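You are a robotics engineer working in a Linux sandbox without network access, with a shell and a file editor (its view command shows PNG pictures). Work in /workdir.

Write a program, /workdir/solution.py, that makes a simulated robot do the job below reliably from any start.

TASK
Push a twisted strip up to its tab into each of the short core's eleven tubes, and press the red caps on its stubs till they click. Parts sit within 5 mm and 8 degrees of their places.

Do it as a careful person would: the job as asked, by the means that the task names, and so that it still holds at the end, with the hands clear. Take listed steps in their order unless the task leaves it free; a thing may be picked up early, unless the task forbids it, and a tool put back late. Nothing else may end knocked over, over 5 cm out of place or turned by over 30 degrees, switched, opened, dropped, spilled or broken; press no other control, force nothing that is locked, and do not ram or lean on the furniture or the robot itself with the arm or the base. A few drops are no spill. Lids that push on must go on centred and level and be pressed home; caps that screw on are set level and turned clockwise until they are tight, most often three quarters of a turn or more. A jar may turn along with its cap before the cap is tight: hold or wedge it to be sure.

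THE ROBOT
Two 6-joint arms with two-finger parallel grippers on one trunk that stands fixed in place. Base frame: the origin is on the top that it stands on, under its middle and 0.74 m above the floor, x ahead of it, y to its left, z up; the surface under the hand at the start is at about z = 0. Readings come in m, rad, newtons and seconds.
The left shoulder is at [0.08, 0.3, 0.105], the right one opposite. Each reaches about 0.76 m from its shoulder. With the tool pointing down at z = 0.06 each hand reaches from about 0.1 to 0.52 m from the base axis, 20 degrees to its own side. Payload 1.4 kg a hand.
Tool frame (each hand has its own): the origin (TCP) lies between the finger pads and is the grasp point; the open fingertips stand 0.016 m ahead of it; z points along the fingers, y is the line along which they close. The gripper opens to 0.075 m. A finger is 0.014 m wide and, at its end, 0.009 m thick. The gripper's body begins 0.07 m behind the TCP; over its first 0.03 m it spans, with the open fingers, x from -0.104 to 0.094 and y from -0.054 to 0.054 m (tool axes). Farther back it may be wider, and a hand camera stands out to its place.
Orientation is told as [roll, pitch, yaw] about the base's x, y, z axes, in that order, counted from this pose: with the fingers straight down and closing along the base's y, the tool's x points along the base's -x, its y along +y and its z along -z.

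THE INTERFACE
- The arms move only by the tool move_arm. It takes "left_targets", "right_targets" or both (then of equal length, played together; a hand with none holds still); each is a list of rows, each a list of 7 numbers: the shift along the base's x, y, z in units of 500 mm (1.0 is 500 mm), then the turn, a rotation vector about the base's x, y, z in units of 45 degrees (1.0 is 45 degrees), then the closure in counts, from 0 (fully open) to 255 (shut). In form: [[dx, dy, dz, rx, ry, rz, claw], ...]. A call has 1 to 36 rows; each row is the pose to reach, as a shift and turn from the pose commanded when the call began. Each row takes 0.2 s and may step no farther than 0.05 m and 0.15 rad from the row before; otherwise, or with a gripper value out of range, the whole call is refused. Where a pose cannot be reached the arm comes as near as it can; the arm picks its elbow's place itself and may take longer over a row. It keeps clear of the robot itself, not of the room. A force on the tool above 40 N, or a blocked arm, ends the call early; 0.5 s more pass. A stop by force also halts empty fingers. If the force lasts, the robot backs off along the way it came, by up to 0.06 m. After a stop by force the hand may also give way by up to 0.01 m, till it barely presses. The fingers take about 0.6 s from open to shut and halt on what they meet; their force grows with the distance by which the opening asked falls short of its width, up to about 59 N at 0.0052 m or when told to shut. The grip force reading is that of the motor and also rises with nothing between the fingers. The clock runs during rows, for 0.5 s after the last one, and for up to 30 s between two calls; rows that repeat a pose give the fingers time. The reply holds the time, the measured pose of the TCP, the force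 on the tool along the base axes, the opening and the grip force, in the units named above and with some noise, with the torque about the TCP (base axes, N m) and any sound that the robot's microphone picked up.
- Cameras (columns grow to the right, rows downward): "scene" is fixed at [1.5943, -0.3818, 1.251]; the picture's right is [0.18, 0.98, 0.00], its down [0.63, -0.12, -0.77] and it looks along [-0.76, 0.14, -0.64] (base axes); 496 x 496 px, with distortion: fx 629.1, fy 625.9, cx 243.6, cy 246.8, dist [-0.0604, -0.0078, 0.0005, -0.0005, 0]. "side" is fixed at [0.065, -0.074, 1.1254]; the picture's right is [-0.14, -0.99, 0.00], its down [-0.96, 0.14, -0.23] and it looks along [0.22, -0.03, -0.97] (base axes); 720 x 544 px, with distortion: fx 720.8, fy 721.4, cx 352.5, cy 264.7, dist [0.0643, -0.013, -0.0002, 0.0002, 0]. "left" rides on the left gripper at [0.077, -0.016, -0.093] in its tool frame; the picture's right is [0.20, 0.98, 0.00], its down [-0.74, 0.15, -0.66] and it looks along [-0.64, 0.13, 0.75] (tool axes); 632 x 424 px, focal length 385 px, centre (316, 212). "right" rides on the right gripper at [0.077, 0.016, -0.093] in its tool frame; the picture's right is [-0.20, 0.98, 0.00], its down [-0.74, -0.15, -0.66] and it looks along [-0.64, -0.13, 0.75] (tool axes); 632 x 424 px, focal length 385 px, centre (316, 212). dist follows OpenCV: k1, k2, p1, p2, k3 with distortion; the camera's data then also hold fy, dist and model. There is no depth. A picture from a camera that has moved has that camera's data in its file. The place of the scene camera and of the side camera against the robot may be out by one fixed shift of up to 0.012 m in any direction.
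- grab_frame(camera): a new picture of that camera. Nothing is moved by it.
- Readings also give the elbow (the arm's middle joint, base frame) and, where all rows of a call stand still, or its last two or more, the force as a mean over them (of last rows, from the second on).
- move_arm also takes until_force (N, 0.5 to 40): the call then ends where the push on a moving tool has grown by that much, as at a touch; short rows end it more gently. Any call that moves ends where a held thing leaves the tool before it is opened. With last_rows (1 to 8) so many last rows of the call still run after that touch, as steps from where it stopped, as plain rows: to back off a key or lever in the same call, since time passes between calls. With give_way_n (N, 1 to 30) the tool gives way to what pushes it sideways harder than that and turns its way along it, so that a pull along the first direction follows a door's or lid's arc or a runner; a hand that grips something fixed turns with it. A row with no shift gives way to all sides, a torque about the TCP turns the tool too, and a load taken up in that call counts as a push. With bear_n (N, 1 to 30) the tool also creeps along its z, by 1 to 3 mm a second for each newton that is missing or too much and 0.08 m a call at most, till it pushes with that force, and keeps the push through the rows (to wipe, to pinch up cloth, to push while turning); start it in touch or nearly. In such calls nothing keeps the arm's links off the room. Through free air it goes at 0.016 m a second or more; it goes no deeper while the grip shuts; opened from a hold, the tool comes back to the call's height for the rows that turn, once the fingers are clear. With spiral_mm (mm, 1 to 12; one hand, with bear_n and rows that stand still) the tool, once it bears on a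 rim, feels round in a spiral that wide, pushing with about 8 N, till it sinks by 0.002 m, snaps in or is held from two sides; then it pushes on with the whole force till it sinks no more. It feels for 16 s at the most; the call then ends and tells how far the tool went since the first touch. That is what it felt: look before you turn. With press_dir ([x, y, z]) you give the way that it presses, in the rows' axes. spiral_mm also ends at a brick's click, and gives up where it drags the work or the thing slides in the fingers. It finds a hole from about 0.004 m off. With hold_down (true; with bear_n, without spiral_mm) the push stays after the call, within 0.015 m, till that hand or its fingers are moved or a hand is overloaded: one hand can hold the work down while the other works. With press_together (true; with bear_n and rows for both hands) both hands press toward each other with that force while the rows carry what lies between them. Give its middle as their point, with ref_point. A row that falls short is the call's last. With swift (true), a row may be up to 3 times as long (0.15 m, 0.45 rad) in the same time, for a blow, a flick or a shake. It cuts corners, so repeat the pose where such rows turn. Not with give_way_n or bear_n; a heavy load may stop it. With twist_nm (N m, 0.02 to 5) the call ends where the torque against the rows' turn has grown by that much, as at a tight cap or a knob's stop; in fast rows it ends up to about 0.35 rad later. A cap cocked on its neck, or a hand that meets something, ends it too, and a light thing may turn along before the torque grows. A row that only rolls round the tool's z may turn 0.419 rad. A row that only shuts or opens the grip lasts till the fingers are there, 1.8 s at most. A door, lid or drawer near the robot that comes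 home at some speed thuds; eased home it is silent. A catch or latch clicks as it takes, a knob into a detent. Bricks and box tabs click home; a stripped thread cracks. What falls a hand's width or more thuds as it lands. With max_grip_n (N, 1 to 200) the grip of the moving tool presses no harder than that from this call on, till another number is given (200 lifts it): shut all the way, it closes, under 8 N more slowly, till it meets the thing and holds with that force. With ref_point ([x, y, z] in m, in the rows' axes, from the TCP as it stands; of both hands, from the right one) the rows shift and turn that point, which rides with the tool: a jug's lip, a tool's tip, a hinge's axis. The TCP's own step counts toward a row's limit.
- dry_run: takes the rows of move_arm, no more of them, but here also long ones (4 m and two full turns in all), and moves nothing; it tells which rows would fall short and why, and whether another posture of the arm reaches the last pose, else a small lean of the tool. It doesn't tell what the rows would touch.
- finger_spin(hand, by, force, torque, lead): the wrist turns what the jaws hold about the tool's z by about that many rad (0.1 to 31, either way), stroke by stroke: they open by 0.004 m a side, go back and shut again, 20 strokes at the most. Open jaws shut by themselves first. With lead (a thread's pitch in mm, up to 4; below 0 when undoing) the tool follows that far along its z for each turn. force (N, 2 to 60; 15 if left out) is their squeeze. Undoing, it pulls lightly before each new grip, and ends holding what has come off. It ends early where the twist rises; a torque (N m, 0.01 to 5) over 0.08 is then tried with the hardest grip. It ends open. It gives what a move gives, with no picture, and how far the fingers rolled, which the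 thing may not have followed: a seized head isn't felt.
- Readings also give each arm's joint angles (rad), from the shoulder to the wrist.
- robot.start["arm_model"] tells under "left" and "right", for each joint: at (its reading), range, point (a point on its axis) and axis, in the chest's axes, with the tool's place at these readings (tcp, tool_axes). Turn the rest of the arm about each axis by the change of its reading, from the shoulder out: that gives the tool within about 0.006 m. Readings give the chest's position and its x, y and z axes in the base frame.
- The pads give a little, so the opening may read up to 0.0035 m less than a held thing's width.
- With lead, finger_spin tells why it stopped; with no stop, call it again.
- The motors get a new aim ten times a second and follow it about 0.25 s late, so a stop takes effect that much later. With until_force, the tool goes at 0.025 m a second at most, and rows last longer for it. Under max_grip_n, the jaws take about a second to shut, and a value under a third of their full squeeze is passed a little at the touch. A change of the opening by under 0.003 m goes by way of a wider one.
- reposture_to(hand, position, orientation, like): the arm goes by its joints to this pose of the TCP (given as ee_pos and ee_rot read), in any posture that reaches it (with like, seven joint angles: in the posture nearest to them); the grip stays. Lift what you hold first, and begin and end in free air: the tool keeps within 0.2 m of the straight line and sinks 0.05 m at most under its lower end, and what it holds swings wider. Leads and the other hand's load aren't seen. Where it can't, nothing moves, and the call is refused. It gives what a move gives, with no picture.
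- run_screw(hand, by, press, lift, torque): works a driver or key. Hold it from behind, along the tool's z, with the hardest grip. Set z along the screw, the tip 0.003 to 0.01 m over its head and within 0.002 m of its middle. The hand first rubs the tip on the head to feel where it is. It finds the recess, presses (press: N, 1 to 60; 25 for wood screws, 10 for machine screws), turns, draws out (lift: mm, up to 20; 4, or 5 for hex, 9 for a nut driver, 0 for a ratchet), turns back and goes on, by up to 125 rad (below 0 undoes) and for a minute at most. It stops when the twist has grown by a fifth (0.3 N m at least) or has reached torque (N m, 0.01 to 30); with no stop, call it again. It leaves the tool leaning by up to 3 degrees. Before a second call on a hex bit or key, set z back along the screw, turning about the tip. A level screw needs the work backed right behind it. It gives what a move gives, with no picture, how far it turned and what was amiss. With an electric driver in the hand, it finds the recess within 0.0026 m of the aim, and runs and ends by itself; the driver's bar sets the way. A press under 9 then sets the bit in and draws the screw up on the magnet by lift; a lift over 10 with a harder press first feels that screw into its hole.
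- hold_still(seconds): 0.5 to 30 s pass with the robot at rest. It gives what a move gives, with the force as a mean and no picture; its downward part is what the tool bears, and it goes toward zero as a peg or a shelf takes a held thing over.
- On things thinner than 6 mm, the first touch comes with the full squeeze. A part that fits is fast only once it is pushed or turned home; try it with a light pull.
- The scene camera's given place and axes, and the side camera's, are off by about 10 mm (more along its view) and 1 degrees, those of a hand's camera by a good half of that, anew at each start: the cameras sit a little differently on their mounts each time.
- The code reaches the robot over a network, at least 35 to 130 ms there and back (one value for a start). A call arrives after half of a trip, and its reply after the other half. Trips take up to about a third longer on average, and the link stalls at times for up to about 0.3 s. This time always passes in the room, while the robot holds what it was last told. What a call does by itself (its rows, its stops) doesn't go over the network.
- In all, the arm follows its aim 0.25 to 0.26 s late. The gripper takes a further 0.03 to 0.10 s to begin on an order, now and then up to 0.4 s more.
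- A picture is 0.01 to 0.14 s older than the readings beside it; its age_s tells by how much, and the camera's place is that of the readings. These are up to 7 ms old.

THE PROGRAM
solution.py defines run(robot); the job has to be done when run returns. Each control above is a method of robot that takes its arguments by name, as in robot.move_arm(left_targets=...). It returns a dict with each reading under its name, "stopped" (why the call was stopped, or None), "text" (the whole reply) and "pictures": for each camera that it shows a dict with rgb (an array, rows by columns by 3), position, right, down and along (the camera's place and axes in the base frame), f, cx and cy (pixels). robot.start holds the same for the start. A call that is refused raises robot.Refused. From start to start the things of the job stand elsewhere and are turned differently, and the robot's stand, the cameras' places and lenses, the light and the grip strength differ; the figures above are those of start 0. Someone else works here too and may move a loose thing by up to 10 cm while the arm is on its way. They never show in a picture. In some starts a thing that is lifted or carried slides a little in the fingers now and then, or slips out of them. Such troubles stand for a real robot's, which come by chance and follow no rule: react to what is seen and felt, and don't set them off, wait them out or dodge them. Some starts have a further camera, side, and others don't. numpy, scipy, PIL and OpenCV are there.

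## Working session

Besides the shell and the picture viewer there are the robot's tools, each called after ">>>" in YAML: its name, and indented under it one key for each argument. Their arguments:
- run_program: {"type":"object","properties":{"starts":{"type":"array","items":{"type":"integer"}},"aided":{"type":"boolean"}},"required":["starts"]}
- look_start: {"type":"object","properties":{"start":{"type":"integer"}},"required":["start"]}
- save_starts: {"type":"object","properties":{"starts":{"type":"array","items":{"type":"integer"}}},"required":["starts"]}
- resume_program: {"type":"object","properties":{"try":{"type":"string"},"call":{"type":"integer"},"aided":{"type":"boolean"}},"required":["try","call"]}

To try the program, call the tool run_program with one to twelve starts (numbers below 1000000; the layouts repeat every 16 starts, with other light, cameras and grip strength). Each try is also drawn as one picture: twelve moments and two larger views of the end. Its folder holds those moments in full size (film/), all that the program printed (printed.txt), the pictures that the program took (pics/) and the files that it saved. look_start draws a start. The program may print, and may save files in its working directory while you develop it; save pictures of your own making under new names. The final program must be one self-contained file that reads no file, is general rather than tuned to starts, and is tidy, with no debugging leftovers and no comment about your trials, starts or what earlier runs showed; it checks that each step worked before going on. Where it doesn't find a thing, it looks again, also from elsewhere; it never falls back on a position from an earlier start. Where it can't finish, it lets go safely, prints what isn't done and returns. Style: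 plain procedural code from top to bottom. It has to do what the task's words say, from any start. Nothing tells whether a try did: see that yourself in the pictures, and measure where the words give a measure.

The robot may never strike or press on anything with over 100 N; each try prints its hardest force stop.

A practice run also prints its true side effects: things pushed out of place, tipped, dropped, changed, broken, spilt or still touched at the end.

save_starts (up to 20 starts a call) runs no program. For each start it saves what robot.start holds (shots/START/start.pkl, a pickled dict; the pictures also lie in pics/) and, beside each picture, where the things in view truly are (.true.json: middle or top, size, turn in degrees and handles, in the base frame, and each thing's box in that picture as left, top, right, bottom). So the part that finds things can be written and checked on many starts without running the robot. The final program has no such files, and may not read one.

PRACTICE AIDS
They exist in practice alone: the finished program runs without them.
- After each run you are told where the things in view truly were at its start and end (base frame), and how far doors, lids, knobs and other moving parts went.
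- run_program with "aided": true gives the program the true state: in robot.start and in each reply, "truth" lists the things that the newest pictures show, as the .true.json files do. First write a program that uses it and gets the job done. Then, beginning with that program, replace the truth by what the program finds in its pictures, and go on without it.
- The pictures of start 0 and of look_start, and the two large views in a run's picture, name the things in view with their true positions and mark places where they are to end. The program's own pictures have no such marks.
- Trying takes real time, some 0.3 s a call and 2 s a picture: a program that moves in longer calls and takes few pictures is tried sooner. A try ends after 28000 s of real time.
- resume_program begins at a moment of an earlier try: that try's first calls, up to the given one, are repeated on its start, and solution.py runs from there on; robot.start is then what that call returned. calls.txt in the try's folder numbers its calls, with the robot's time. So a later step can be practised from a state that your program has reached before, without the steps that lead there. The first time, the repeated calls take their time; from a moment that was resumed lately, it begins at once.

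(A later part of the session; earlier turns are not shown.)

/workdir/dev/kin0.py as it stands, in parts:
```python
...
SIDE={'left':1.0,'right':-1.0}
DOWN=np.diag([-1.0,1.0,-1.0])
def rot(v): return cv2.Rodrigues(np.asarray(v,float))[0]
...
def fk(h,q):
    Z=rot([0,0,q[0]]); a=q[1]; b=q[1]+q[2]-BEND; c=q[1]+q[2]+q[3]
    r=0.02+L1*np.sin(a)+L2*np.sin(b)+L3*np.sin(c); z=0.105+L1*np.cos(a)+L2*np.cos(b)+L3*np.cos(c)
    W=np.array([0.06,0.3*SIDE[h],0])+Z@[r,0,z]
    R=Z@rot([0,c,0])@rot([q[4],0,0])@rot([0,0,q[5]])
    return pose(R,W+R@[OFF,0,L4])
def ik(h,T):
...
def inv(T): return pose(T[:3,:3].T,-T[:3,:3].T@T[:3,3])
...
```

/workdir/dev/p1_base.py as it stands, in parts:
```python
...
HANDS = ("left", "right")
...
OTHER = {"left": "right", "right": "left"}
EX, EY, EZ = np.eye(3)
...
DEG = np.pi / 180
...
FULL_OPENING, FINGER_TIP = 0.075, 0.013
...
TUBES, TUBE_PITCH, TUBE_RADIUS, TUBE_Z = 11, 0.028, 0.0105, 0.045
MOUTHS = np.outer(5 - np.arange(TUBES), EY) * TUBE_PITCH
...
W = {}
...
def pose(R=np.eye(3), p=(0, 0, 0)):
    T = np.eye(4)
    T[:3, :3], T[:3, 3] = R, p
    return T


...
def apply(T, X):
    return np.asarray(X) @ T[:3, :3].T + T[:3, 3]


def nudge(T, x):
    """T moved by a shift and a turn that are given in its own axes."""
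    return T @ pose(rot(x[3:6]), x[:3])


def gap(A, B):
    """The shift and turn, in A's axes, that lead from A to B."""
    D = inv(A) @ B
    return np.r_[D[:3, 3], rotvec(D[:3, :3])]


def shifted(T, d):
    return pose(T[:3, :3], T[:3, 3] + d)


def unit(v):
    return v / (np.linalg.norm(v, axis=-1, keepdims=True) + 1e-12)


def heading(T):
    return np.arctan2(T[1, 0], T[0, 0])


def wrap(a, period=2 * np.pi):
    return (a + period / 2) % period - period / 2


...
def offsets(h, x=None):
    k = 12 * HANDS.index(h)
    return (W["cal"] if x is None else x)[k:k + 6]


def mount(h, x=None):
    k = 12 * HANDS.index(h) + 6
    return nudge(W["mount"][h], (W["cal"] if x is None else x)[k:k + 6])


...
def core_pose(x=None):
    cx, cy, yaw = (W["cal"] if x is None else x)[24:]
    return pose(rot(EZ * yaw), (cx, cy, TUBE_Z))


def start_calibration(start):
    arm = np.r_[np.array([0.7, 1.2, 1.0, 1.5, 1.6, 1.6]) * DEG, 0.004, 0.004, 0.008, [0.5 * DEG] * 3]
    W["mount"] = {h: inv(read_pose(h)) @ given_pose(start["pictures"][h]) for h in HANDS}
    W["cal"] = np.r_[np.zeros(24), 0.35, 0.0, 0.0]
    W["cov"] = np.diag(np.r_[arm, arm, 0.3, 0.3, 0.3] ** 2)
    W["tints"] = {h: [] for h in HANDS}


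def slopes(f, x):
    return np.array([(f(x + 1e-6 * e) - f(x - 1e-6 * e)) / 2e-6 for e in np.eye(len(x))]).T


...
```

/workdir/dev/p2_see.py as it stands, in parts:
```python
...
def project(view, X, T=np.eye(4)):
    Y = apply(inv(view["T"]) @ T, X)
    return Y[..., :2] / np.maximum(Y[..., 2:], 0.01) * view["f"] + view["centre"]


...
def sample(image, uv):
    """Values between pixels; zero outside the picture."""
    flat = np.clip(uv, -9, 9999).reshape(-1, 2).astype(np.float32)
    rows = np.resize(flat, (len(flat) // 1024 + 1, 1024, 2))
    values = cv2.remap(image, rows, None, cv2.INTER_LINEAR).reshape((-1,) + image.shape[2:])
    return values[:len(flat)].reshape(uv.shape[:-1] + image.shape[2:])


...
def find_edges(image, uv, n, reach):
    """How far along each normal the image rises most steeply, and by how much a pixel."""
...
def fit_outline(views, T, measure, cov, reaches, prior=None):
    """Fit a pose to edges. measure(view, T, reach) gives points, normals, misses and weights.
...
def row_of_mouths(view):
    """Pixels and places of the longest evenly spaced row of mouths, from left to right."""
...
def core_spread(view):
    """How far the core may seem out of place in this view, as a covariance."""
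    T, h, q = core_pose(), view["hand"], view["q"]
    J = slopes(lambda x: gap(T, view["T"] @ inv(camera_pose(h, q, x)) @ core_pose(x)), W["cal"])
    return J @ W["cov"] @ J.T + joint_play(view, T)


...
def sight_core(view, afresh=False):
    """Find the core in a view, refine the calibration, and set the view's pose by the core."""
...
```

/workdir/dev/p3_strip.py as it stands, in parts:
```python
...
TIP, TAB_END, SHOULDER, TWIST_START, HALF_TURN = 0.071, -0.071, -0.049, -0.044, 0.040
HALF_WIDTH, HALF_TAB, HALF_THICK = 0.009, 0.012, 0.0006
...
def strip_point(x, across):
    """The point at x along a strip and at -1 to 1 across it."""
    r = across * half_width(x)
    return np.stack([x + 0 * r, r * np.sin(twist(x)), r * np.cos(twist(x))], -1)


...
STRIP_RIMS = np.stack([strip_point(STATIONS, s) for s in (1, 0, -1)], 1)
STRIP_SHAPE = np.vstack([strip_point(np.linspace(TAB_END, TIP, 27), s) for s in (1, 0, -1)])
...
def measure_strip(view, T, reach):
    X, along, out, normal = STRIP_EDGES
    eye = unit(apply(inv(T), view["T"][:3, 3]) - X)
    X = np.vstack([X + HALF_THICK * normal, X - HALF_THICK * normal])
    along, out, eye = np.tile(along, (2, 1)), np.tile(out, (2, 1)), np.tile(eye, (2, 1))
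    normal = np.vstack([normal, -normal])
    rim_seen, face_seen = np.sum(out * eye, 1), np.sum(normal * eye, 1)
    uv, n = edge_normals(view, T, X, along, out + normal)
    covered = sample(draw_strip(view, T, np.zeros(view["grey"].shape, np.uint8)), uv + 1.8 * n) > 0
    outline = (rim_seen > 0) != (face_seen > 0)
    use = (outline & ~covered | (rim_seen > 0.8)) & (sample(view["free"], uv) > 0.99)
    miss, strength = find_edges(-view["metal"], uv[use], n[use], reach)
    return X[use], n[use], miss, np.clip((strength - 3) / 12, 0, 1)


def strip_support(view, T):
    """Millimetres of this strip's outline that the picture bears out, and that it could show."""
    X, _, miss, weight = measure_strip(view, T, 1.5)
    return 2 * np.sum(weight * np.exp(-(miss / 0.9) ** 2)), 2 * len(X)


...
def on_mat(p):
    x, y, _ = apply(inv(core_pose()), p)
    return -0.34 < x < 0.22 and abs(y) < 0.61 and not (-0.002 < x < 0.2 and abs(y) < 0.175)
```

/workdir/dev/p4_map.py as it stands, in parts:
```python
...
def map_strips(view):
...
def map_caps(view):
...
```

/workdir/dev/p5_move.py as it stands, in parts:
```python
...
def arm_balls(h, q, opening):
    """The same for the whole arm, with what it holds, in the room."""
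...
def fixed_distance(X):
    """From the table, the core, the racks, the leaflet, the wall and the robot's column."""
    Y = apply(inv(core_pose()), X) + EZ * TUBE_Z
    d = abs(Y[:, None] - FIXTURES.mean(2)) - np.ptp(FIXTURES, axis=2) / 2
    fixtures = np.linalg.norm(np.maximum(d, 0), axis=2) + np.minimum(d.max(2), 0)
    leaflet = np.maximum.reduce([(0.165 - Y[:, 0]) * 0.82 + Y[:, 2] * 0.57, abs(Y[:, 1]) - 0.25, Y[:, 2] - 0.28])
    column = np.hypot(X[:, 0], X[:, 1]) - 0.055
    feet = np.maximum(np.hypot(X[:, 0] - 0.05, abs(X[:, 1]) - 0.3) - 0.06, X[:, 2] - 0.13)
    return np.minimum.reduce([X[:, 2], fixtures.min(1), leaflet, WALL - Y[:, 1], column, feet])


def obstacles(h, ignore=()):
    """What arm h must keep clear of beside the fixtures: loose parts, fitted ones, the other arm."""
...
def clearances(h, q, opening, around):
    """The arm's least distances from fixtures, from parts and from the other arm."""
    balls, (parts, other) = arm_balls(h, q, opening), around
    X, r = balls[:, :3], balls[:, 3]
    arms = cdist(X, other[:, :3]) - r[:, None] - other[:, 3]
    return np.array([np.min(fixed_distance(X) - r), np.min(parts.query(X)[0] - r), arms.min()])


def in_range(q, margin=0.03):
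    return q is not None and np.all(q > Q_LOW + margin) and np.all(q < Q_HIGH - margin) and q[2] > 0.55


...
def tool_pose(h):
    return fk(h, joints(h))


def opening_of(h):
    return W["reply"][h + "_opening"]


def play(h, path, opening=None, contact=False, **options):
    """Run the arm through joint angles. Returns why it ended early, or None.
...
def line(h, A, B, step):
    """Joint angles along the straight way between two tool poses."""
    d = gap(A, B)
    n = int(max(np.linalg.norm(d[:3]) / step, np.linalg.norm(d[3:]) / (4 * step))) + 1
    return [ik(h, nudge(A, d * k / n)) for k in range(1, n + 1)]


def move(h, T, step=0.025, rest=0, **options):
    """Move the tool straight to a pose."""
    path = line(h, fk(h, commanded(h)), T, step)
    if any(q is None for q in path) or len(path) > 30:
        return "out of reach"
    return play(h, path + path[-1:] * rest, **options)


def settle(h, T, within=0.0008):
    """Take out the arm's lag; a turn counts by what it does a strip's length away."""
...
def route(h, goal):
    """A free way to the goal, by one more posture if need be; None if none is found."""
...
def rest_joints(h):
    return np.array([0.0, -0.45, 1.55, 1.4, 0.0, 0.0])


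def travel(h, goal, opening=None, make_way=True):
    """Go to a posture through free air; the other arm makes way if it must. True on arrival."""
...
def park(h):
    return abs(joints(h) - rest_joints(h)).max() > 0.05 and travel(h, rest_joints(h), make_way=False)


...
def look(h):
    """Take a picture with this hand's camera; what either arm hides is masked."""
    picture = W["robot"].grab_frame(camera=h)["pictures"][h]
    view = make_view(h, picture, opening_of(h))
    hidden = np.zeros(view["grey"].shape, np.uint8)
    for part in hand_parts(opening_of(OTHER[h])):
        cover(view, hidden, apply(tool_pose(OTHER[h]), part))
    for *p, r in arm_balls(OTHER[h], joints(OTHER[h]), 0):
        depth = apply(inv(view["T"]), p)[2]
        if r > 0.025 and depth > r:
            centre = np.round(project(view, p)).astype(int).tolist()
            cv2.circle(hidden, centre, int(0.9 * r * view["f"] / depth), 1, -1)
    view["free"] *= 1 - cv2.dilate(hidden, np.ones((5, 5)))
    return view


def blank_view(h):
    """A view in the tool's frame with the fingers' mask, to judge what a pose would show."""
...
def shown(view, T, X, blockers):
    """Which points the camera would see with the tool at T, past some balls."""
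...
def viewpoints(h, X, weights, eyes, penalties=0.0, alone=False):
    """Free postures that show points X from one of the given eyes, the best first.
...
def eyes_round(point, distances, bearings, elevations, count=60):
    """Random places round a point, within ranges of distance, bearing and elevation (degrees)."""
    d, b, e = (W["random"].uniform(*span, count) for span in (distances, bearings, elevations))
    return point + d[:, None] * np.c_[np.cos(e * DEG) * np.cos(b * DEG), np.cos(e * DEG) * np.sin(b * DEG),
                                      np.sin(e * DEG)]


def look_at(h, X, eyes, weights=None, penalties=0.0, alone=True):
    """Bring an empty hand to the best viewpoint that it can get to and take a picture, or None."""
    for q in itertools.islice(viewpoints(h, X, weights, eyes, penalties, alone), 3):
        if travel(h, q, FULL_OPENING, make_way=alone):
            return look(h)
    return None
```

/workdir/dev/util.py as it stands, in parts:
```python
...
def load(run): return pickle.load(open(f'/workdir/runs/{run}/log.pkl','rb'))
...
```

```bash
cd /workdir/dev; wc -l p*.py; grep -n "FIXTURES\|STRIP_SHAPE\|CAP_SHAPE" p1_base.py p3_strip.py p4_map.py | cut -c1-110; cat ../mont.py
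```

```text
  194 p1_base.py
  214 p2_see.py
  168 p3_strip.py
  117 p4_map.py
  260 p5_move.py
  953 total
p1_base.py:36:FIXTURES = np.array([[(0, 0.12), (-0.166, 0.166), (0, 0.067)], [(0, 0.115), (-0.192, 0.192), (0,
p3_strip.py:47:STRIP_SHAPE = np.vstack([strip_point(np.linspace(TAB_END, TIP, 27), s) for s in (1, 0, -1)])
p4_map.py:9:CAP_SHAPE = np.vstack([CAP_RIMS[::3], CAP_RADIUS * RING[::3], CAP_RIMS[:36:6] * (0.5, 0.5, 1)])
import cv2, numpy as np, sys
def mont(ims, cols=2, scale=1.0, out='/workdir/v/m.png', labels=None):
    ims=[cv2.imread(i) if isinstance(i,str) else i for i in ims]
    if scale!=1: ims=[cv2.resize(i,None,fx=scale,fy=scale,interpolation=cv2.INTER_CUBIC if scale>1 else cv2.INTER_AREA) for i in ims]
    H=max(i.shape[0] for i in ims); W=max(i.shape[1] for i in ims)
    ims=[np.pad(i,((0,H-i.shape[0]+2),(0,W-i.shape[1]+2),(0,0))) for i in ims]
    if labels:
        for i,l in zip(ims,labels): cv2.putText(i,str(l),(4,16),0,0.5,(0,255,255),1,cv2.LINE_AA)
    while len(ims)%cols: ims.append(np.zeros_like(ims[0]))
    cv2.imwrite(out,np.vstack([np.hstack(ims[k:k+cols]) for k in range(0,len(ims),cols)]))
if __name__=='__main__':
    import os
    mont(sys.argv[3:],int(sys.argv[1]),float(sys.argv[2]),labels=[os.path.basename(a)[:-4] for a in sys.argv[3:]])
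```

```bash
cd /workdir/dev; cat > p6_find.py <<'E'


# ---------------------------------------------------------------- finding things

def core_marks():
    x0, x1, y0, y1, z = LABEL
    return np.vstack([MOUTHS, [(x, y, z) for x in (x0, x1) for y in (y0, y1)]])


def eyes_on_core(h, middle, distances):
    return eyes_round(middle, distances, (105 * SIDE[h], 190 * SIDE[h]), (30, 65))


def find_core(h, places):
    """Look at one likely place after another, following up each row of mouths, till the core is seen."""
    places = list(places)
    for _ in range(12):
        middle = places.pop(0)
        places.append(middle)
        view = look_at(h, middle + 1.25 * MOUTHS, eyes_on_core(h, middle, (0.27, 0.38)))
        if view is not None:
            if sight_core(view, afresh=True):
                return True
            row = row_of_mouths(view)[1]
            dbg("row", len(row))  #DBG
            if len(row) >= 4:
                places.insert(0, row.mean(0))
    return False


def calibrate(h):
    """Sight the core from the postures about which the calibration knows least."""
    def doubt(q):
        return np.linalg.slogdet(core_spread({"hand": h, "q": q - offsets(h), "T": fk(h, q) @ mount(h)}))[1]

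    sightings = 0
    for _ in range(9):
        eyes = eyes_on_core(h, core_pose()[:3, 3], (0.16, 0.33))
        options = list(itertools.islice(viewpoints(h, apply(core_pose(), core_marks()), None, eyes, alone=True), 25))
        if options and travel(h, max(options, key=doubt), FULL_OPENING):
            view = look(h)
            sightings += sight_core(view, afresh=True) or sight_core(view)
        if sightings == 5:
            break
    return sightings >= 3


def mat_points():
    """A grid over the mat, where parts may lie."""
    grid = apply(core_pose(), [(x, y, 0.01 - TUBE_Z) for x in np.arange(-0.29, 0.18, 0.03)
                               for y in np.arange(-0.57, 0.58, 0.03)])
    return np.array([p for p in grid if on_mat(p) and p[0] > 0.08 and fixed_distance(p[None] + 0.03 * EZ)[0] > 0.005])


def scan(h, X, weights=None, distances=(0.27, 0.36)):
    """Look down on some points and bring the map up to date."""
    eyes = eyes_round(np.average(X, 0, weights), distances, (0, 360), (55, 90))
    view = look_at(h, X, eyes, weights)
    if view is not None:
        map_strips(view)
        map_caps(view)
    return view


def survey(X):
    """Scan points patch by patch, from left to right."""
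    unseen = np.ones(len(X))
    for _ in range(14):
        if np.sum(unseen > 0.3) <= 0.02 * len(X):
            break
        edge = np.percentile(X[unseen > 0.3, 1], 96)
        patch = (unseen > 0.3) & (X[:, 1] > edge - 0.2)
        h = "left" if X[patch, 1].mean() > 0 else "right"
        view = scan(h, X[patch], unseen[patch])
        unseen[patch] *= 0.7
        if view is not None:
            unseen[sample(cv2.erode(view["free"], np.ones((25, 25))), project(view, X)) > 0.99] = 0


def search_near(p, radius=0.17):
    X = mat_points()
    survey(X[np.linalg.norm((X - p)[:, :2], axis=1) < radius])
E
cat > p7_strips.py <<'E'


# ---------------------------------------------------------------- picking strips up

TAB_GRIP = -0.063


def upright(T):
    return unit(EZ - T[:3, 0] * T[2, 0])


def roll_of(T):
    """The tab's lean from upright, about the strip's length."""
    return wrap(np.arctan2(np.cross(upright(T), T[:3, 2]) @ T[:3, 0], upright(T) @ T[:3, 2]), np.pi)


def rolled(T, angle):
    return nudge(T, (0, 0, 0, angle, 0, 0))


def hand_over(T, x, depth, tilt=0.0, pitch=0.0, way=1):
    """The tool astride a strip at x, its fingertips `depth` past the axis.

    It tilts about the strip and pitches along it; with way 1 its camera is on the tab's side.
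    """
    along = way * T[:3, 0]
    up = rot(T[:3, 0] * tilt) @ upright(T)
    R = np.c_[-along, np.cross(up, along), -up] @ rot(-EY * pitch)
    return pose(R, apply(T, (x, 0, 0)) - depth * up - R @ (0.001, 0, FINGER_TIP))


def grasp_choices(T, direct):
    """(cost, x, tilt, pitch, way, roll left to the jaws) of grasps on the tab, or on a neck."""
    roll, choices = roll_of(T), []
    for tilt in np.arange(-32, 33, 8) * DEG:
        rest = wrap(roll - tilt, np.pi)
        for pitch, way in itertools.product(np.array([15, 25, 5, 35]) * DEG, (1,) if direct else (1, -1)):
            cost = abs(pitch - 17 * DEG)
            if abs(rest) < 34 * DEG:
                choices.append((cost + abs(tilt) + 3 * rest ** 2 + 0.2 * (way < 0), TAB_GRIP, tilt, pitch, way, rest))
            if not direct:
                best = np.sign(roll) * max(abs(roll) - 40 * DEG, 0) / 2
                for x in TWIST_START + HALF_TURN * (rest / np.pi % 1 + np.arange(3)):
                    if TWIST_START + 0.006 < x < 0.052:
                        choices.append((cost + 0.5 + 1.5 * abs(tilt - best) + 5 * abs(x), x, tilt, pitch, way, 0.0))
    return sorted(choices)


def grasps(h, strip, direct, margin=0.003):
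    """Clear grasps within reach, the best first; the direct ones suit a tube as they are."""
    T, around = strip["T"], obstacles(h, [strip])
    for cost, x, tilt, pitch, way, rest in grasp_choices(T, direct):
        opening = 0.014 + 2 * HALF_TAB * abs(np.sin(rest)) if x == TAB_GRIP else 0.027
        up = rot(T[:3, 0] * tilt) @ upright(T)
        for depth in (0.007, 0.005, 0.003, 0.001) if x == TAB_GRIP else (0.007, 0.0055, 0.004, 0.0025):
            tool = hand_over(T, x, depth, tilt, pitch, way)
            qs = [ik(h, shifted(tool, d)) for d in (0 * up, 0.015 * up, 0.04 * up, 0.04 * up + 0.045 * EZ)]
            if not all(in_range(q, 0.06) for q in qs):
                break
            checks = [(qs[0], opening), (qs[0], opening / 3), (qs[1], opening), (qs[2], opening), (qs[3], opening)]
            if all(np.all(clearances(h, q, o, around)[:2] > (0.002, margin)) for q, o in checks):
                yield {"cost": cost + 40 * (0.007 - depth), "tool": tool, "up": up, "opening": opening, "x": x,
                       "way": way, "grip": inv(tool) @ rolled(T, -rest), "shape": STRIP_SHAPE}
                break


def in_tube(tube, short):
    """A strip's pose in line with a tube, tab upright, this far short of home."""
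    return core_pose() @ pose(p=MOUTHS[tube] - (SHOULDER + short) * EX)


def tab_up(grip):
    """The grip with the strip's z toward the hand; a strip looks the same either way up."""
    return rolled(grip, np.pi) if grip[2, 2] > 0 else grip


READY = TIP - SHOULDER + 0.014


def seating_pose(tube, short):
    return hand_over(in_tube(tube, short), TAB_END + 0.004, 0.004, pitch=36 * DEG)


def can_insert(h, tube, grip=None):
    grip = inv(hand_over(np.eye(4), TAB_GRIP, 0.005, pitch=15 * DEG)) if grip is None else tab_up(grip)
    poses = [in_tube(tube, short) @ inv(grip) for short in (READY, 0.015)]
    poses += [seating_pose(tube, -0.01), shifted(seating_pose(tube, 0.04), 0.05 * EZ)]
    return all(in_range(ik(h, T), 0.1) for T in poses)


def staging_place(h, strip, grasp, takers):
    """A tool pose that lays the strip in the clear, where a taker can then get it by the tab."""
    rng, around, best = W["random"], obstacles(h, [strip]), None
    lean = roll_of(pose(DOWN) @ pose(rot(EY * np.arcsin(grasp["grip"][2, 0] * -grasp["way"]) * -1)) @ grasp["grip"])
    lean = np.sign(lean) * max(min(abs(lean), 40 * DEG), abs(lean) - 28 * DEG)
    front = core_pose()[0, 3]
    for x, y, yaw in rng.uniform((0.15, -0.4, -2), (front - 0.02, 0.4, 2), (500, 3)):
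        S = rolled(pose(rot(EZ * yaw), (x, y, HALF_TAB + 0.002)), lean)
        spine = apply(S, SPINE * 1.1)
        room = min(around[0].query(spine)[0].min(), fixed_distance(spine - (0, 0, 0.009) + 0 * spine).min() + 1
                   if False else around[0].query(spine)[0].min())
    return best
E
echo
```

```text
(no output)
```

```bash
cd /workdir/dev; python - <<'E'
s=open('p5_move.py').read()
s=s.replace('"""From the table, the core, the racks,','"""From the core, the racks,')
s=s.replace("np.minimum.reduce([X[:, 2], fixtures.min(1),","np.minimum.reduce([fixtures.min(1),")
s=s.replace("    return np.array([np.min(fixed_distance(X) - r), np.min","    fixed = np.minimum(fixed_distance(X), X[:, 2])\n    return np.array([np.min(fixed - r), np.min")
s=s.replace('"""The arm\'s least distances from fixtures,','"""The arm\'s least distances from the table and fixtures,')
open('p5_move.py','w').write(s)
s=open('p7_strips.py').read()
s=s[:s.index('def grasps(h')]
s+='''def grasps(h, T, direct, around, margin=0.003):
    """Clear grasps within reach, the best first; the direct ones suit a tube as they are."""
    for cost, x, tilt, pitch, way, rest in grasp_choices(T, direct):
        opening = 0.014 + 2 * HALF_TAB * abs(np.sin(rest)) if x == TAB_GRIP else 0.027
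        up = rot(T[:3, 0] * tilt) @ upright(T)
        for depth in (0.007, 0.0055, 0.004, 0.0025, 0.001):
            tool = hand_over(T, x, depth, tilt, pitch, way)
            qs = [ik(h, shifted(tool, d)) for d in (0 * up, 0.015 * up, 0.04 * up, 0.04 * up + 0.04 * EZ)]
            if not all(in_range(q, 0.06) for q in qs):
                break
            checks = [(qs[0], opening), (qs[0], opening / 3), (qs[1], opening), (qs[2], opening), (qs[3], opening)]
            if all(np.all(clearances(h, q, o, around)[:2] > (0.0015, margin)) for q, o in checks):
                yield {"cost": cost + 40 * (0.007 - depth), "tool": tool, "up": up, "opening": opening, "x": x,
                       "depth": depth, "pitch": pitch, "way": way, "lean": wrap(roll_of(T) - rest - tilt, np.pi),
                       "grip": inv(tool) @ rolled(T, -rest), "shape": STRIP_SHAPE}
                break


def in_tube(tube, short):
    """A strip's pose in line with a tube, tab upright, this far short of home."""
    return core_pose() @ pose(p=MOUTHS[tube] - (SHOULDER + short) * EX)


def tab_up(grip):
    """The grip with the strip's z toward the hand; a strip looks the same either way up."""
    return rolled(grip, np.pi) if grip[2, 2] > 0 else grip


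def seating_pose(T):
    return hand_over(T, TAB_END + 0.004, 0.004, pitch=36 * DEG)


def can_insert(h, tube, pitch=15 * DEG):
    poses = [hand_over(in_tube(tube, short), TAB_GRIP, 0.005, pitch=pitch) for short in (READY, 0.015)]
    poses += [seating_pose(in_tube(tube, -0.01)), shifted(seating_pose(in_tube(tube, 0.04)), 0.05 * EZ)]
    return all(in_range(ik(h, T), 0.1) for T in poses)


def staging_place(h, grasp, takers, around):
    """A tool pose that lays the strip in the clear, where a taker can then get it by the tab."""
    lean = grasp["lean"]
    roll = np.sign(lean) * max(min(abs(lean), 40 * DEG), abs(lean) - 28 * DEG)
    spots = []
    for x, y, yaw in W["random"].uniform((0.13, -0.42, -2.2), (core_pose()[0, 3], 0.42, 2.2), (700, 3)):
        S = pose(rot(EZ * yaw), (x, y, HALF_TAB + 0.002))
        spine = apply(S, SPINE * 1.1)
        room = np.minimum(around[0].query(spine)[0], fixed_distance(spine))
        if room.min() > 0.02 and spine[:, 0].min() > 0.09 and on_mat(S[:3, 3]):
            spots.append((0.1 * abs(yaw) + 0.3 * abs(y) - 20 * min(room.min(), 0.04) - 10 * min(room[0], 0.06), S))
    for _, S in sorted(spots, key=lambda s: s[0]):
        tool = hand_over(rolled(S, roll), grasp["x"], grasp["depth"], roll - lean, grasp["pitch"], grasp["way"])
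        qs = [ik(h, shifted(tool, z * EZ)) for z in (0, 0.07)]
        if not all(in_range(q, 0.08) and np.all(clearances(h, q, 0.03, around)[:2] > (0.001, 0.008)) for q in qs):
            continue
        lies = [shifted(rolled(S, s * 48 * DEG), -0.005 * EZ) for s in ((np.sign(roll),) if roll else (1, -1))]
        for taker in takers:
            if all(in_range(ik(taker, hand_over(S, TAB_GRIP, 0, pitch=15 * DEG)), 0.25)
                   and next(grasps(taker, L, True, around, 0.008), None) for L in lies):
                return tool, shifted(rolled(S, roll), -0.004 * EZ)
    return None


def plan_for(h, strip, tube, direct, margin=0.003):
    """A grasp that brings the strip to the tube, or else one with a place to lay it down; or None."""
    around = obstacles(h, [strip])
    takers = [arm for arm in HANDS if can_insert(arm, tube)]
    if direct:
        options = grasps(h, strip["T"], True, around, margin) if h in takers else ()
        return next((g for g in options if can_insert(h, tube, g["pitch"])), None)
    for grasp in itertools.islice(grasps(h, strip["T"], False, around, margin), 6):
        place = staging_place(h, grasp, takers, around)
        if place:
            return dict(grasp, place=place)
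    return None


def burden(strip):
    """Whether another strip lies across this one."""
    mine = apply(strip["T"], SPINE)
    for other in W["strips"]:
        d = apply(other["T"], SPINE)[:, None] - mine
        if other is not strip and np.any((np.hypot(d[..., 0], d[..., 1]) < 0.012) & (d[..., 2] > 0.005)):
            return True
    return False


def in_the_way(strip, tube):
    X = apply(inv(in_tube(tube, 0)) @ strip["T"], STRIP_SHAPE)
    return np.any((X[:, 0] > -0.25) & (X[:, 0] < SHOULDER) & (abs(X[:, 1]) < 0.025) & (X[:, 2] > -0.018))


def choose_strip(tube):
    """The strip, arm and grasp to go on with. What is in the way comes first, what needs no restaging next."""
    jobs = []
    for strip, h, direct, margin in itertools.product(W["strips"], HANDS, (True, False), (0.003, -0.002)):
        y = strip["T"][1, 3]
        cost = (not direct) + 1.2 * strip["fails"] + 2.5 * burden(strip) + 1.5 * (margin < 0) - 0.5 * y
        cost += 0.2 * (not strip["whole"]) + 0.1 * (y * SIDE[h] < 0) - 3 * in_the_way(strip, tube)
        if y * SIDE[h] > -0.25:
            jobs.append((cost, strip, h, direct, margin))
    for _, strip, h, direct, margin in sorted(jobs, key=lambda job: job[0]):
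        grasp = plan_for(h, strip, tube, direct, margin)
        if grasp:
            return strip, h, grasp
    return None


def close_up(h, part, shape, facing):
    """Look at a part from just above, if possible with the hand turned as it will take it."""
    X, view, around = apply(part["T"], shape), blank_view(h), obstacles(h)
    turn = heading(facing @ pose(DOWN))
    for yaw, pitch, ahead, height in itertools.product((0, -20, 20), (0, 12), (0.05, 0.035), (0.075, 0.06, 0.09)):
        R = rot(EZ * (turn + yaw * DEG)) @ DOWN @ rot(-EY * pitch * DEG)
        T = pose(R, part["T"][:3, 3] - R @ (-ahead, 0, height))
        q = ik(h, T)
        if (in_range(q) and shown(view, T, X, around[1][:0]).all()
                and np.all(clearances(h, q, FULL_OPENING, around)[:2] > 0.012) and travel(h, q, FULL_OPENING)):
            view = look(h)
            map_strips(view)
            map_caps(view)
            return view
    return scan(h, X, distances=(0.18, 0.26))


def sinkage(T, shape):
    """How far a part, as it was seen, floats over what must bear it: the local error in height."""
    X = apply(T, shape)
    height = np.minimum(fixed_distance(X), X[:, 2]).min()
    return height if abs(height) < 0.008 else 0.0


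def pick(h, grasp, lift):
    """Take a part as planned, `lift` higher than the map has it, and raise it. True if all went well."""
    tool, up = shifted(grasp["tool"], lift * EZ), grasp["up"]
    if not travel(h, ik(h, shifted(tool, 0.04 * up)), grasp["opening"]):
        return False
    move(h, shifted(tool, 0.02 * up))
    settle(h, shifted(tool, 0.02 * up), 0.0012)
    trouble = move(h, tool, 0.008)
    if not trouble and np.linalg.norm(gap(tool_pose(h), tool)[:3]) < 0.004:
        settle(h, tool)
    dbg("at grasp", gap(tool, tool_pose(h)) * 1000, trouble)  #DBG
    if trouble or np.linalg.norm(gap(tool_pose(h), tool)[:3]) > 0.003:
        move(h, shifted(tool, 0.05 * up))
        return False
    grip(h, 0)
    dbg("shut", opening_of(h), W["reply"][h + "_grip_force"], gap(tool, tool_pose(h)) * 1000)  #DBG
    W["held"][h] = grasp
    raised = shifted(tool, 0.04 * up)
    return not play(h, line(h, tool, raised, 0.012) + line(h, raised, shifted(raised, 0.04 * EZ), 0.02))


def let_go(h, opening=0.03, rise=0.06):
    W["held"][h] = None
    grip(h, opening)
    for share in (1, 0.5):
        above = shifted(tool_pose(h), share * rise * EZ)
        if in_range(ik(h, above)):
            move(h, above, 0.015)
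            break


def lay_down(h, tool):
    """Carry what is held to a place on the mat and leave it there."""
    if not travel(h, ik(h, shifted(tool, 0.06 * EZ))) or move(h, tool, 0.012):
        return False
    settle(h, tool, 0.002)
    let_go(h)
    return True
'''
s=s.replace("TAB_GRIP = -0.063\n","TAB_GRIP, READY = -0.063, TIP - SHOULDER + 0.014\n")
open('p7_strips.py','w').write(s)
E
cat > p8_insert.py <<'E'


# ---------------------------------------------------------------- pushing strips in

def watch(h, tube):
    """Bring the other hand's camera to where it sees h's strip and the mouths. True if it got there."""
    eye, strip = OTHER[h], tool_pose(h) @ W["held"][h]["grip"]
    spine = apply(strip, SPINE[4:])
    tab = apply(in_tube(tube, 0), STRIP_RIMS[:2].reshape(-1, 3))
    marks = apply(core_pose(), core_marks())
    X = np.vstack([spine, tab, marks])
    weights = np.r_[np.full(len(spine), 3.0), np.full(len(tab), 2.0), np.ones(len(marks))]
    middle = apply(in_tube(tube, 0.04), (SHOULDER, 0, 0))
    eyes = eyes_round(middle, (0.17, 0.32), (95 * SIDE[eye], 150 * SIDE[eye]), (20, 55), 110)
    later = np.vstack([arm_balls(h, ik(h, T), 0.02) for T in seating_path(tube) if ik(h, T) is not None])
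    for q in viewpoints(eye, X, weights, eyes, 0.8 * np.linalg.norm(eyes - middle, axis=1)):
        balls = arm_balls(eye, q, FULL_OPENING)
        if np.min(cdist(balls[:, :3], later[:, :3]) - balls[:, 3:] - later[:, 3]) > 0.025:
            if travel(eye, q, FULL_OPENING, make_way=False):
                return True
    return False


def seating_path(tube):
    poses = [seating_pose(in_tube(tube, short)) for short in (0.0, 0.04)]
    return poses + [shifted(poses[1], 0.05 * EZ), hand_over(in_tube(tube, 0.03), TAB_GRIP, 0.005)]


def measure_grip(h):
    """Measure the held strip against the core with the other hand's camera. False if none is there."""
    view, held, tool = look(OTHER[h]), W["held"][h], tool_pose(h)
    sighted = sight_core(view)
    prior = tool @ held["grip"]
    pinch = prior @ pose(p=TAB_GRIP * EX)
    J = slopes(lambda d: gap(prior, nudge(pinch, d) @ inv(pinch) @ prior), np.zeros(6))
    cov = J @ np.diag(np.array([0.004, 0.002, 0.004, 3 * DEG, 8 * DEG, 2 * DEG]) ** 2) @ J.T
    guesses = [nudge(pinch, (x, y, z, 0, pitch * DEG, 0)) @ inv(pinch) @ prior for x, y, z, pitch in
               itertools.product((0, -0.005, 0.005), (0,), (0, -0.004, 0.004), np.arange(-24, 25, 3))]
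    guesses.sort(key=lambda T: -metal_within(view, T))
    fits = [fit_outline([view], T, measure_strip, cov, (7, 5, 4, 3, 2, 1.5), prior)[0] for T in [prior] + guesses[:2]]
    T = max(fits, key=lambda T: strip_support(view, T)[0])
    support, possible = strip_support(view, T)
    dbg("grip", sighted, round(support), possible, gap(pinch, T @ pose(p=TAB_GRIP * EX)) * SC, show=(view, [T]))  #DBG
    if support < max(0.45 * possible, 40):
        return False
    held["grip"] = inv(tool) @ T
    return True


def metal_within(view, T):
    X = apply(T, np.vstack([strip_point(np.linspace(SHOULDER, TIP, 41), s) for s in (-0.7, 0, 0.7)]))
    uv = project(view, X[~in_core(X)])
    return np.sum((sample(view["pure"], uv) - 0.5) * sample(view["free"], uv))


def edge_gap(tool):
    """How far the tool can go along the tubes before its fingers' sloping backs meet the core's edge."""
    T = inv(core_pose()) @ tool
    low, high = apply(T, [(-0.006, 0, FINGER_TIP), (-0.097, 0, -0.058)])
    return -np.interp(0.0675 - TUBE_Z, (low[2], high[2]), (low[0], high[0]))


def aim_strip(h, tube, short):
    """Bring the held strip in line with the tube. Returns how far its tip or tab was off, or None."""
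    held = W["held"][h]
    goal = in_tube(tube, short) @ inv(held["grip"])
    ends = apply(inv(in_tube(tube, short)) @ tool_pose(h) @ held["grip"], SPINE[[0, -1]])
    q = ik(h, goal)
    if not in_range(q) or clearances(h, q, 0.002, obstacles(h))[0] < -0.002 or move(h, goal, 0.01):
        return None
    settle(h, goal)
    return np.abs(ends[:, 1:]).max()


def start_strip(h, tube):
    """Guide the held strip into the tube as far as the fingers let it. Returns what is left to go, or None."""
    held = W["held"][h]
    held["grip"] = tab_up(held["grip"])
    ready = in_tube(tube, READY + 0.006) @ inv(held["grip"])
    if not travel(h, ik(h, shifted(ready, 0.03 * EZ))) or move(h, ready, 0.015) or not watch(h, tube):
        return None
    for _ in range(3):
        off = aim_strip(h, tube, READY) if measure_grip(h) else None
        dbg("off", off)  #DBG
        if off is None:
            return None
        if off < 0.004:
            break
    entered = READY - 0.04
    trouble = move(h, in_tube(tube, entered) @ inv(held["grip"]), 0.005, until_force=10)
    dbg("enter", trouble, W["reply"][h + "_wrist_force"], gap(in_tube(tube, entered), tool_pose(h) @ held["grip"]) * SC)  #DBG
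    if trouble or not measure_grip(h):
        return None
    tip = apply(inv(in_tube(tube, SHOULDER)) @ tool_pose(h) @ held["grip"], (TIP, 0, 0))
    dbg("tip", tip * 1000)  #DBG
    short = max(entered - edge_gap(in_tube(tube, entered) @ inv(held["grip"])) + 0.005, 0.004)
    trouble = move(h, in_tube(tube, short) @ inv(held["grip"]), 0.005, until_force=14)
    left = -gap(in_tube(tube, 0), tool_pose(h) @ held["grip"])[0]
    dbg("in", trouble, short, W["reply"][h + "_wrist_force"], gap(in_tube(tube, short), tool_pose(h) @ held["grip"]) * SC)  #DBG
    return left if left < 0.06 else None


def seat(h, tube, short):
    """With the fingers astride the tab, take it by its end, push it home and let go."""
    tool = seating_pose(in_tube(tube, short))
    move(h, tool, 0.012, opening=0.014)
    settle(h, tool)
    grip(h, 0)
    trouble = move(h, seating_pose(in_tube(tube, -0.004)), 0.004, until_force=8, contact=True)
    dbg("seat", trouble, opening_of(h), W["reply"][h + "_wrist_force"], gap(seating_pose(in_tube(tube, 0)), tool_pose(h)) * 1000)  #DBG
    move(h, tool_pose(h))
    grip(h, 0.014)
    back = seating_pose(in_tube(tube, 0.012))
    play(h, line(h, tool_pose(h), back, 0.008) + line(h, back, shifted(seating_pose(in_tube(tube, 0.04)), 0.05 * EZ), 0.015))


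def fill_tube(h, tube):
    left = start_strip(h, tube)
    if left is None:
        raise SystemExit  #DBG
    W["held"][h] = None
    grip(h, 0.014)
    seat(h, tube, left)
    W["filled"][tube] = True
    W["fitted"].append({"T": in_tube(tube, 0)})
    for c in HANDS: v = look(c); dbg("after", sight_core(v), show=(v, [in_tube(tube, 0)]))  #DBG


def forget(parts, part):
    parts[:] = [p for p in parts if p is not part]


def fetch_strip(tube):
    """Do one step toward filling a tube: put a strip in, or lay one ready."""
    job = choose_strip(tube)
    if job is None:
        return False
    strip, h, grasp = job
    dbg("chose", tube, h, strip["T"][:3, 3], heading(strip["T"]) / DEG, roll_of(strip["T"]) / DEG, "place" in grasp)  #DBG
    strip["whole"] = False
    view = close_up(h, strip, SPINE * 1.05, grasp["tool"])
    dbg("close", strip["whole"], strip["support"], strip["T"][:3, 3], heading(strip["T"]) / DEG, roll_of(strip["T"]) / DEG, show=(view, [s["T"] for s in W["strips"]]))  #DBG
    strip["fails"] += 1
    if not any(s is strip for s in W["strips"]):
        search_near(strip["T"][:3, 3])
        return True
    if not strip["whole"]:
        return True
    lift = sinkage(strip["T"], STRIP_SHAPE)
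    strip["T"] = shifted(strip["T"], -lift * EZ)
    plans = (plan_for(h, strip, tube, direct, margin) for margin in (0.003, -0.002) for direct in (True, False))
    grasp = next(filter(None, plans), None)
    dbg("plan", lift, grasp and {k: round(float(grasp[k]), 4) for k in ("x", "depth", "pitch", "way", "lean", "opening")}, grasp and np.arccos(grasp["up"][2]) / DEG, grasp and "place" in grasp)  #DBG
    if grasp is None or not pick(h, grasp, lift):
        return True
    forget(W["strips"], strip)
    if "place" in grasp:
        tool, T = grasp["place"]
        dbg("lay", T[:3, 3], heading(T) / DEG, roll_of(T) / DEG, opening_of(h))  #DBG
        lay_down(h, tool)
        W["strips"].append({"T": T, "support": 0, "whole": False, "fails": 0})
    else:
        fill_tube(h, tube)
    return True


def run(robot):
    W.update(robot=robot, reply=robot.start, random=np.random.default_rng(0), filled=np.zeros(TUBES, bool),
             strips=[], caps=[], fitted=[], claw=dict.fromkeys(HANDS, 0), aim=dict.fromkeys(HANDS),
             held=dict.fromkeys(HANDS))
    start_calibration(robot.start)
    for h in HANDS:
        park(h)
    places = [np.array([0.34, y, TUBE_Z]) for y in (0, 0.12, -0.12)]
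    for h in HANDS:
        dbg("found", find_core(h, places), calibrate(h), W["cal"][24:], offsets(h) / DEG)  #DBG
        places = [core_pose()[:3, 3]]
    survey(mat_points())
    dbg_map()  #DBG
    work()


def work():
    for _ in range(6):
        checkpoint()  #DBG
        if not fetch_strip(int(np.argmin(W["filled"]))):
            break
E
python - <<'E'
s=open('/workdir/dev/p3_strip.py').read()
s=s.replace("""(sample(view["free"], uv) > 0.99)
    miss, strength = find_edges(-view["metal"]""","""(sample(view["free"], uv) > 0.99) & ~in_core(apply(T, X))
    miss, strength = find_edges(-view["metal"]""")
s+='''

def in_core(X):
    Y = apply(inv(core_pose()), X)
    return (Y[:, 0] > -0.002) & (Y[:, 0] < 0.13) & (abs(Y[:, 1]) < 0.16)
'''
open('/workdir/dev/p3_strip.py','w').write(s)
s=open('/workdir/dev/p1_base.py').read()
s=s.replace("np.r_[np.zeros(24), 0.35, 0.0, 0.0]","np.r_[np.zeros(24), 0.33, -0.1, 0.0]")
open('/workdir/dev/p1_base.py','w').write(s)
E
cat > harness.py <<'E'


# ================================================================ dev harness
import pickle, time, os, traceback
np.set_printoptions(precision=3, suppress=True, linewidth=200)
SC = np.r_[[1000] * 3, [57.3] * 3]
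D = {"n": 0, "shots": 0, "t0": time.time(), "truth": None}


def fmt(a):
    if isinstance(a, np.ndarray):
        return str(a.round(3 if abs(a).max() < 1 else 1).tolist()).replace(" ", "")
    if isinstance(a, (float, np.floating)):
        return f"{a:.4g}"
    return str(a)[:160]


def dbg(*a, show=None):
    tag = ""
    if show is not None and show[0] is not None:
        view, Ts = show
        im = cv2.resize(np.clip(view["rgb"][:, :, ::-1], 0, 255).astype(np.uint8), None, fx=2, fy=2, interpolation=cv2.INTER_CUBIC)
        for T in Ts:
            T, measure = T if isinstance(T, tuple) else (T, measure_strip)
            X, n, miss, w = measure(view, T, 1.5)
            for u, m, k in zip((project(view, X, T) + 0.5) * 2 - 0.5, miss, w):
                cv2.circle(im, tuple(np.round(u * 8).astype(int).tolist()), 9, (0, 0, 255) if k < 0.3 or abs(m) > 1 else (0, 255, 255), -1, cv2.LINE_AA, 3)
        tag = f"d{D['n']:04d}_{a[0]}.jpg"
        cv2.imwrite(tag, im, [cv2.IMWRITE_JPEG_QUALITY, 88])
    print(D["n"], *[fmt(x) for x in a], tag, flush=True)


def state():
    return {k: v for k, v in W.items() if k != "robot"}


def checkpoint():
    pickle.dump(state(), open(f"state{D['n']:04d}.pkl", "wb"))
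    print(D["n"], "checkpoint; sim", W["reply"]["time_s"], "real", round(time.time() - D["t0"]), "cpu", round(time.process_time()), flush=True)


def dbg_map():
    for s in W["strips"]:
        dbg("  strip", s["T"][:3, 3], heading(s["T"]) / DEG, roll_of(s["T"]) / DEG, round(s["support"]), s["whole"])
    for s in W["caps"]:
        dbg("  cap", s["T"][:3, 3], s["whole"])


class Spy:
    def __init__(self, robot):
        self.r, self.start, self.Refused = robot, robot.start, robot.Refused

    def __getattr__(self, name):
        def f(**k):
            D["n"] += 1
            out = getattr(self.r, name)(**k)
            if name == "grab_frame":
                p = dict(out["pictures"][k["camera"]])
                p["rgb"] = cv2.imencode(".png", p["rgb"])[1]
                keep = {a: b for a, b in state().items() if a not in ("random",)}
                keep["reply"] = {a: b for a, b in keep["reply"].items() if a != "pictures"}
                pickle.dump(dict(c=k["camera"], p=p, W=keep, truth=out.get("truth")), open(f"pic{D['n']:04d}.pkl", "wb"))
            else:
                extra = [l for l in out["text"].split("\n") if not l.startswith(("left", "right", "chest", "time_s", "truth")) or "reach" in l]
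                if extra:
                    print(D["n"], "  >>", " | ".join(extra)[:150], flush=True)
            return out
        return f


main = run


def run(robot):
    try:
        if RESUME:
            W.update(pickle.load(open(RESUME, "rb")), robot=Spy(robot), reply=robot.start)
            D["n"] = int(RESUME[-8:-4])
            exec(ENTRY)
        else:
            main(Spy(robot))
    except SystemExit:
        print("exit")
    checkpoint()
E
cat > build.py <<'E'
import sys,glob,re
src=''.join(open(f).read() for f in sorted(glob.glob('/workdir/dev/p[0-9]*_*.py')))
if len(sys.argv)>1 and sys.argv[1]=='final':
    out=''.join(l for l in src.splitlines(True) if '#DBG' not in l)
else:
    resume=sys.argv[1] if len(sys.argv)>1 and sys.argv[1]!='-' else ''
    entry=sys.argv[2] if len(sys.argv)>2 else 'work()'
    extra=open(sys.argv[3]).read() if len(sys.argv)>3 else ''
    out=src+open('/workdir/dev/harness.py').read()+f'\nRESUME={resume!r}\nENTRY={entry!r}\n'+extra
open('/workdir/solution.py','w').write(out)
compile(out,'solution.py','exec')
E
cat > fake.py <<'E'
"""Blind kinematic stand-in for the robot: checks that the planning code runs."""
import sys,pickle,time,json,glob,os; sys.path.insert(0,'/workdir'); os.makedirs('/tmp/f',exist_ok=True); os.chdir('/tmp/f')
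import solution as S
from solution import *
def setup(s):
    st=pickle.load(open(f'/workdir/shots/{s}/start.pkl','rb')); st.pop('pictures_',None)
    tr=json.load(open(sorted(glob.glob(f'/workdir/shots/{s}/pics/*scene*.true.json'))[0]))['things']
    W.update(robot=None, reply=dict(st), random=np.random.default_rng(0), filled=np.zeros(TUBES, bool), strips=[], caps=[], fitted=[], claw=dict.fromkeys(HANDS, 0), aim=dict.fromkeys(HANDS), held=dict.fromkeys(HANDS))
    start_calibration(st); lf=[t for t in tr if t['name']=='leaflet'][0]['centre']
    rk=[t['centre'] for t in tr if t['name'][0]=='t' and t['tilt']==0][0]
    ys=[rk[1]-np.sign(rk[1]-lf[1])*(0.218+0.033*k) for k in range(6)]
    W['cal'][24:]=rk[0]+0.001,min(ys,key=lambda y:abs(y-lf[1])),0
    for t in tr:
        if t['name'][0]=='t':
            r=t['tilt']*DEG if t['tilt']>3 else 0
            W['strips'].append(dict(T=pose(rot(EZ*t['yaw']*DEG)@rot(EX*r),t['centre']),whole=True,fails=0,support=200))
        if t['name'][0]=='r': W['caps'].append(dict(T=pose(p=t['centre']),whole=True,fails=0))
def put(h,q):
    T=fk(h,q); W['reply'][h+'_ee_pos']=T[:3,3]; W['reply'][h+'_ee_rot']=Rotation.from_matrix(T[:3,:3]@DOWN).as_euler('xyz')
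if __name__=='__main__':
  for s in map(int,sys.argv[1:]):
    setup(s); t=time.time()
    for h in HANDS: assert route(h,rest_joints(h)) is not None; put(h,rest_joints(h))
    out=[]
    for _ in range(30):
        if W['filled'].all(): break
        tube=int(np.argmin(W['filled'])); job=choose_strip(tube)
        if job is None: out.append('NONE'); break
        strip,h,g=job; forget(W['strips'],strip)
        if 'place' in g:
            T=g['place'][1]; r=roll_of(T); T=rolled(T,np.sign(r+1e-9)*max(abs(r),48*DEG)-r); T[2,3]=0.009
            W['strips'].append(dict(T=T,whole=True,fails=0,support=200)); out.append(h[0]+('s' if g['x']==TAB_GRIP else 'n')+('-' if g['way']<0 else ''))
        else: W['filled'][tube]=True; W['fitted'].append(dict(T=in_tube(tube,0))); out.append(h[0].upper())
    print(s,W['cal'][24:26],' '.join(out),round(time.time()-t),[''.join(h[0] for h in HANDS if can_insert(h,k)) for k in range(11)],[(x['T'][:3,3],round(heading(x['T'])/DEG),round(roll_of(x['T'])/DEG)) for x in W['strips']])
E
python build.py; time python fake.py 0 1 2 3 4 5 6 7
```

```text
0 [ 0.36  -0.106] R L R R R R R ln- R ln- R ln R ln- R 15 ['lr', 'lr', 'lr', 'lr', 'lr', 'lr', 'r', 'r', 'r', 'r', 'r'] []
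1 [ 0.36  -0.073] L R R R R R ln L ln- R ln- R rn- R NONE 25 ['lr', 'lr', 'lr', 'lr', 'lr', 'lr', 'lr', 'r', 'r', 'r', 'r'] [(array([ 0.345, -0.107,  0.009]), -84, -48)]
2 [ 0.36  -0.056] L L L R R R ln- R ln- R rn- R rn R rn- R 31 ['lr', 'lr', 'lr', 'lr', 'lr', 'lr', 'lr', 'lr', 'r', 'r', 'r'] []
3 [ 0.36  -0.056] L R R R ln L ln L ln- R ln- L R rn rn R rs- R 13 ['lr', 'lr', 'lr', 'lr', 'lr', 'lr', 'lr', 'lr', 'r', 'r', 'r'] []
4 [ 0.36  -0.006] L L L L R R R ln- R ln- R rn- L rn- R 12 ['l', 'lr', 'lr', 'lr', 'lr', 'lr', 'lr', 'lr', 'lr', 'lr', 'r'] []
5 [0.31  0.094] L L L ln L R R ln L ln L ln L rn R NONE 17 ['l', 'l', 'l', 'l', 'lr', 'lr', 'lr', 'lr', 'lr', 'lr', 'lr'] [(array([0.292, 0.054, 0.009]), -95, -48)]
6 [ 0.36  -0.156] L L L R R R ln- R ls- R rs- R rn- R NONE 18 ['lr', 'lr', 'lr', 'lr', 'r', 'r', 'r', 'r', 'r', 'r', 'r'] [(array([ 0.293, -0.598,  0.009]), -146, -75)]
7 [ 0.36  -0.156] L R R R R ln- R rn- R rn R rn R NONE 58 ['lr', 'lr', 'lr', 'lr', 'r', 'r', 'r', 'r', 'r', 'r', 'r'] [(array([0.325, 0.272, 0.012]), -51, -81), (array([0.347, 0.008, 0.015]), 89, 0)]
real	3m12.397s
user	3m9.436s
sys	0m0.272s
```

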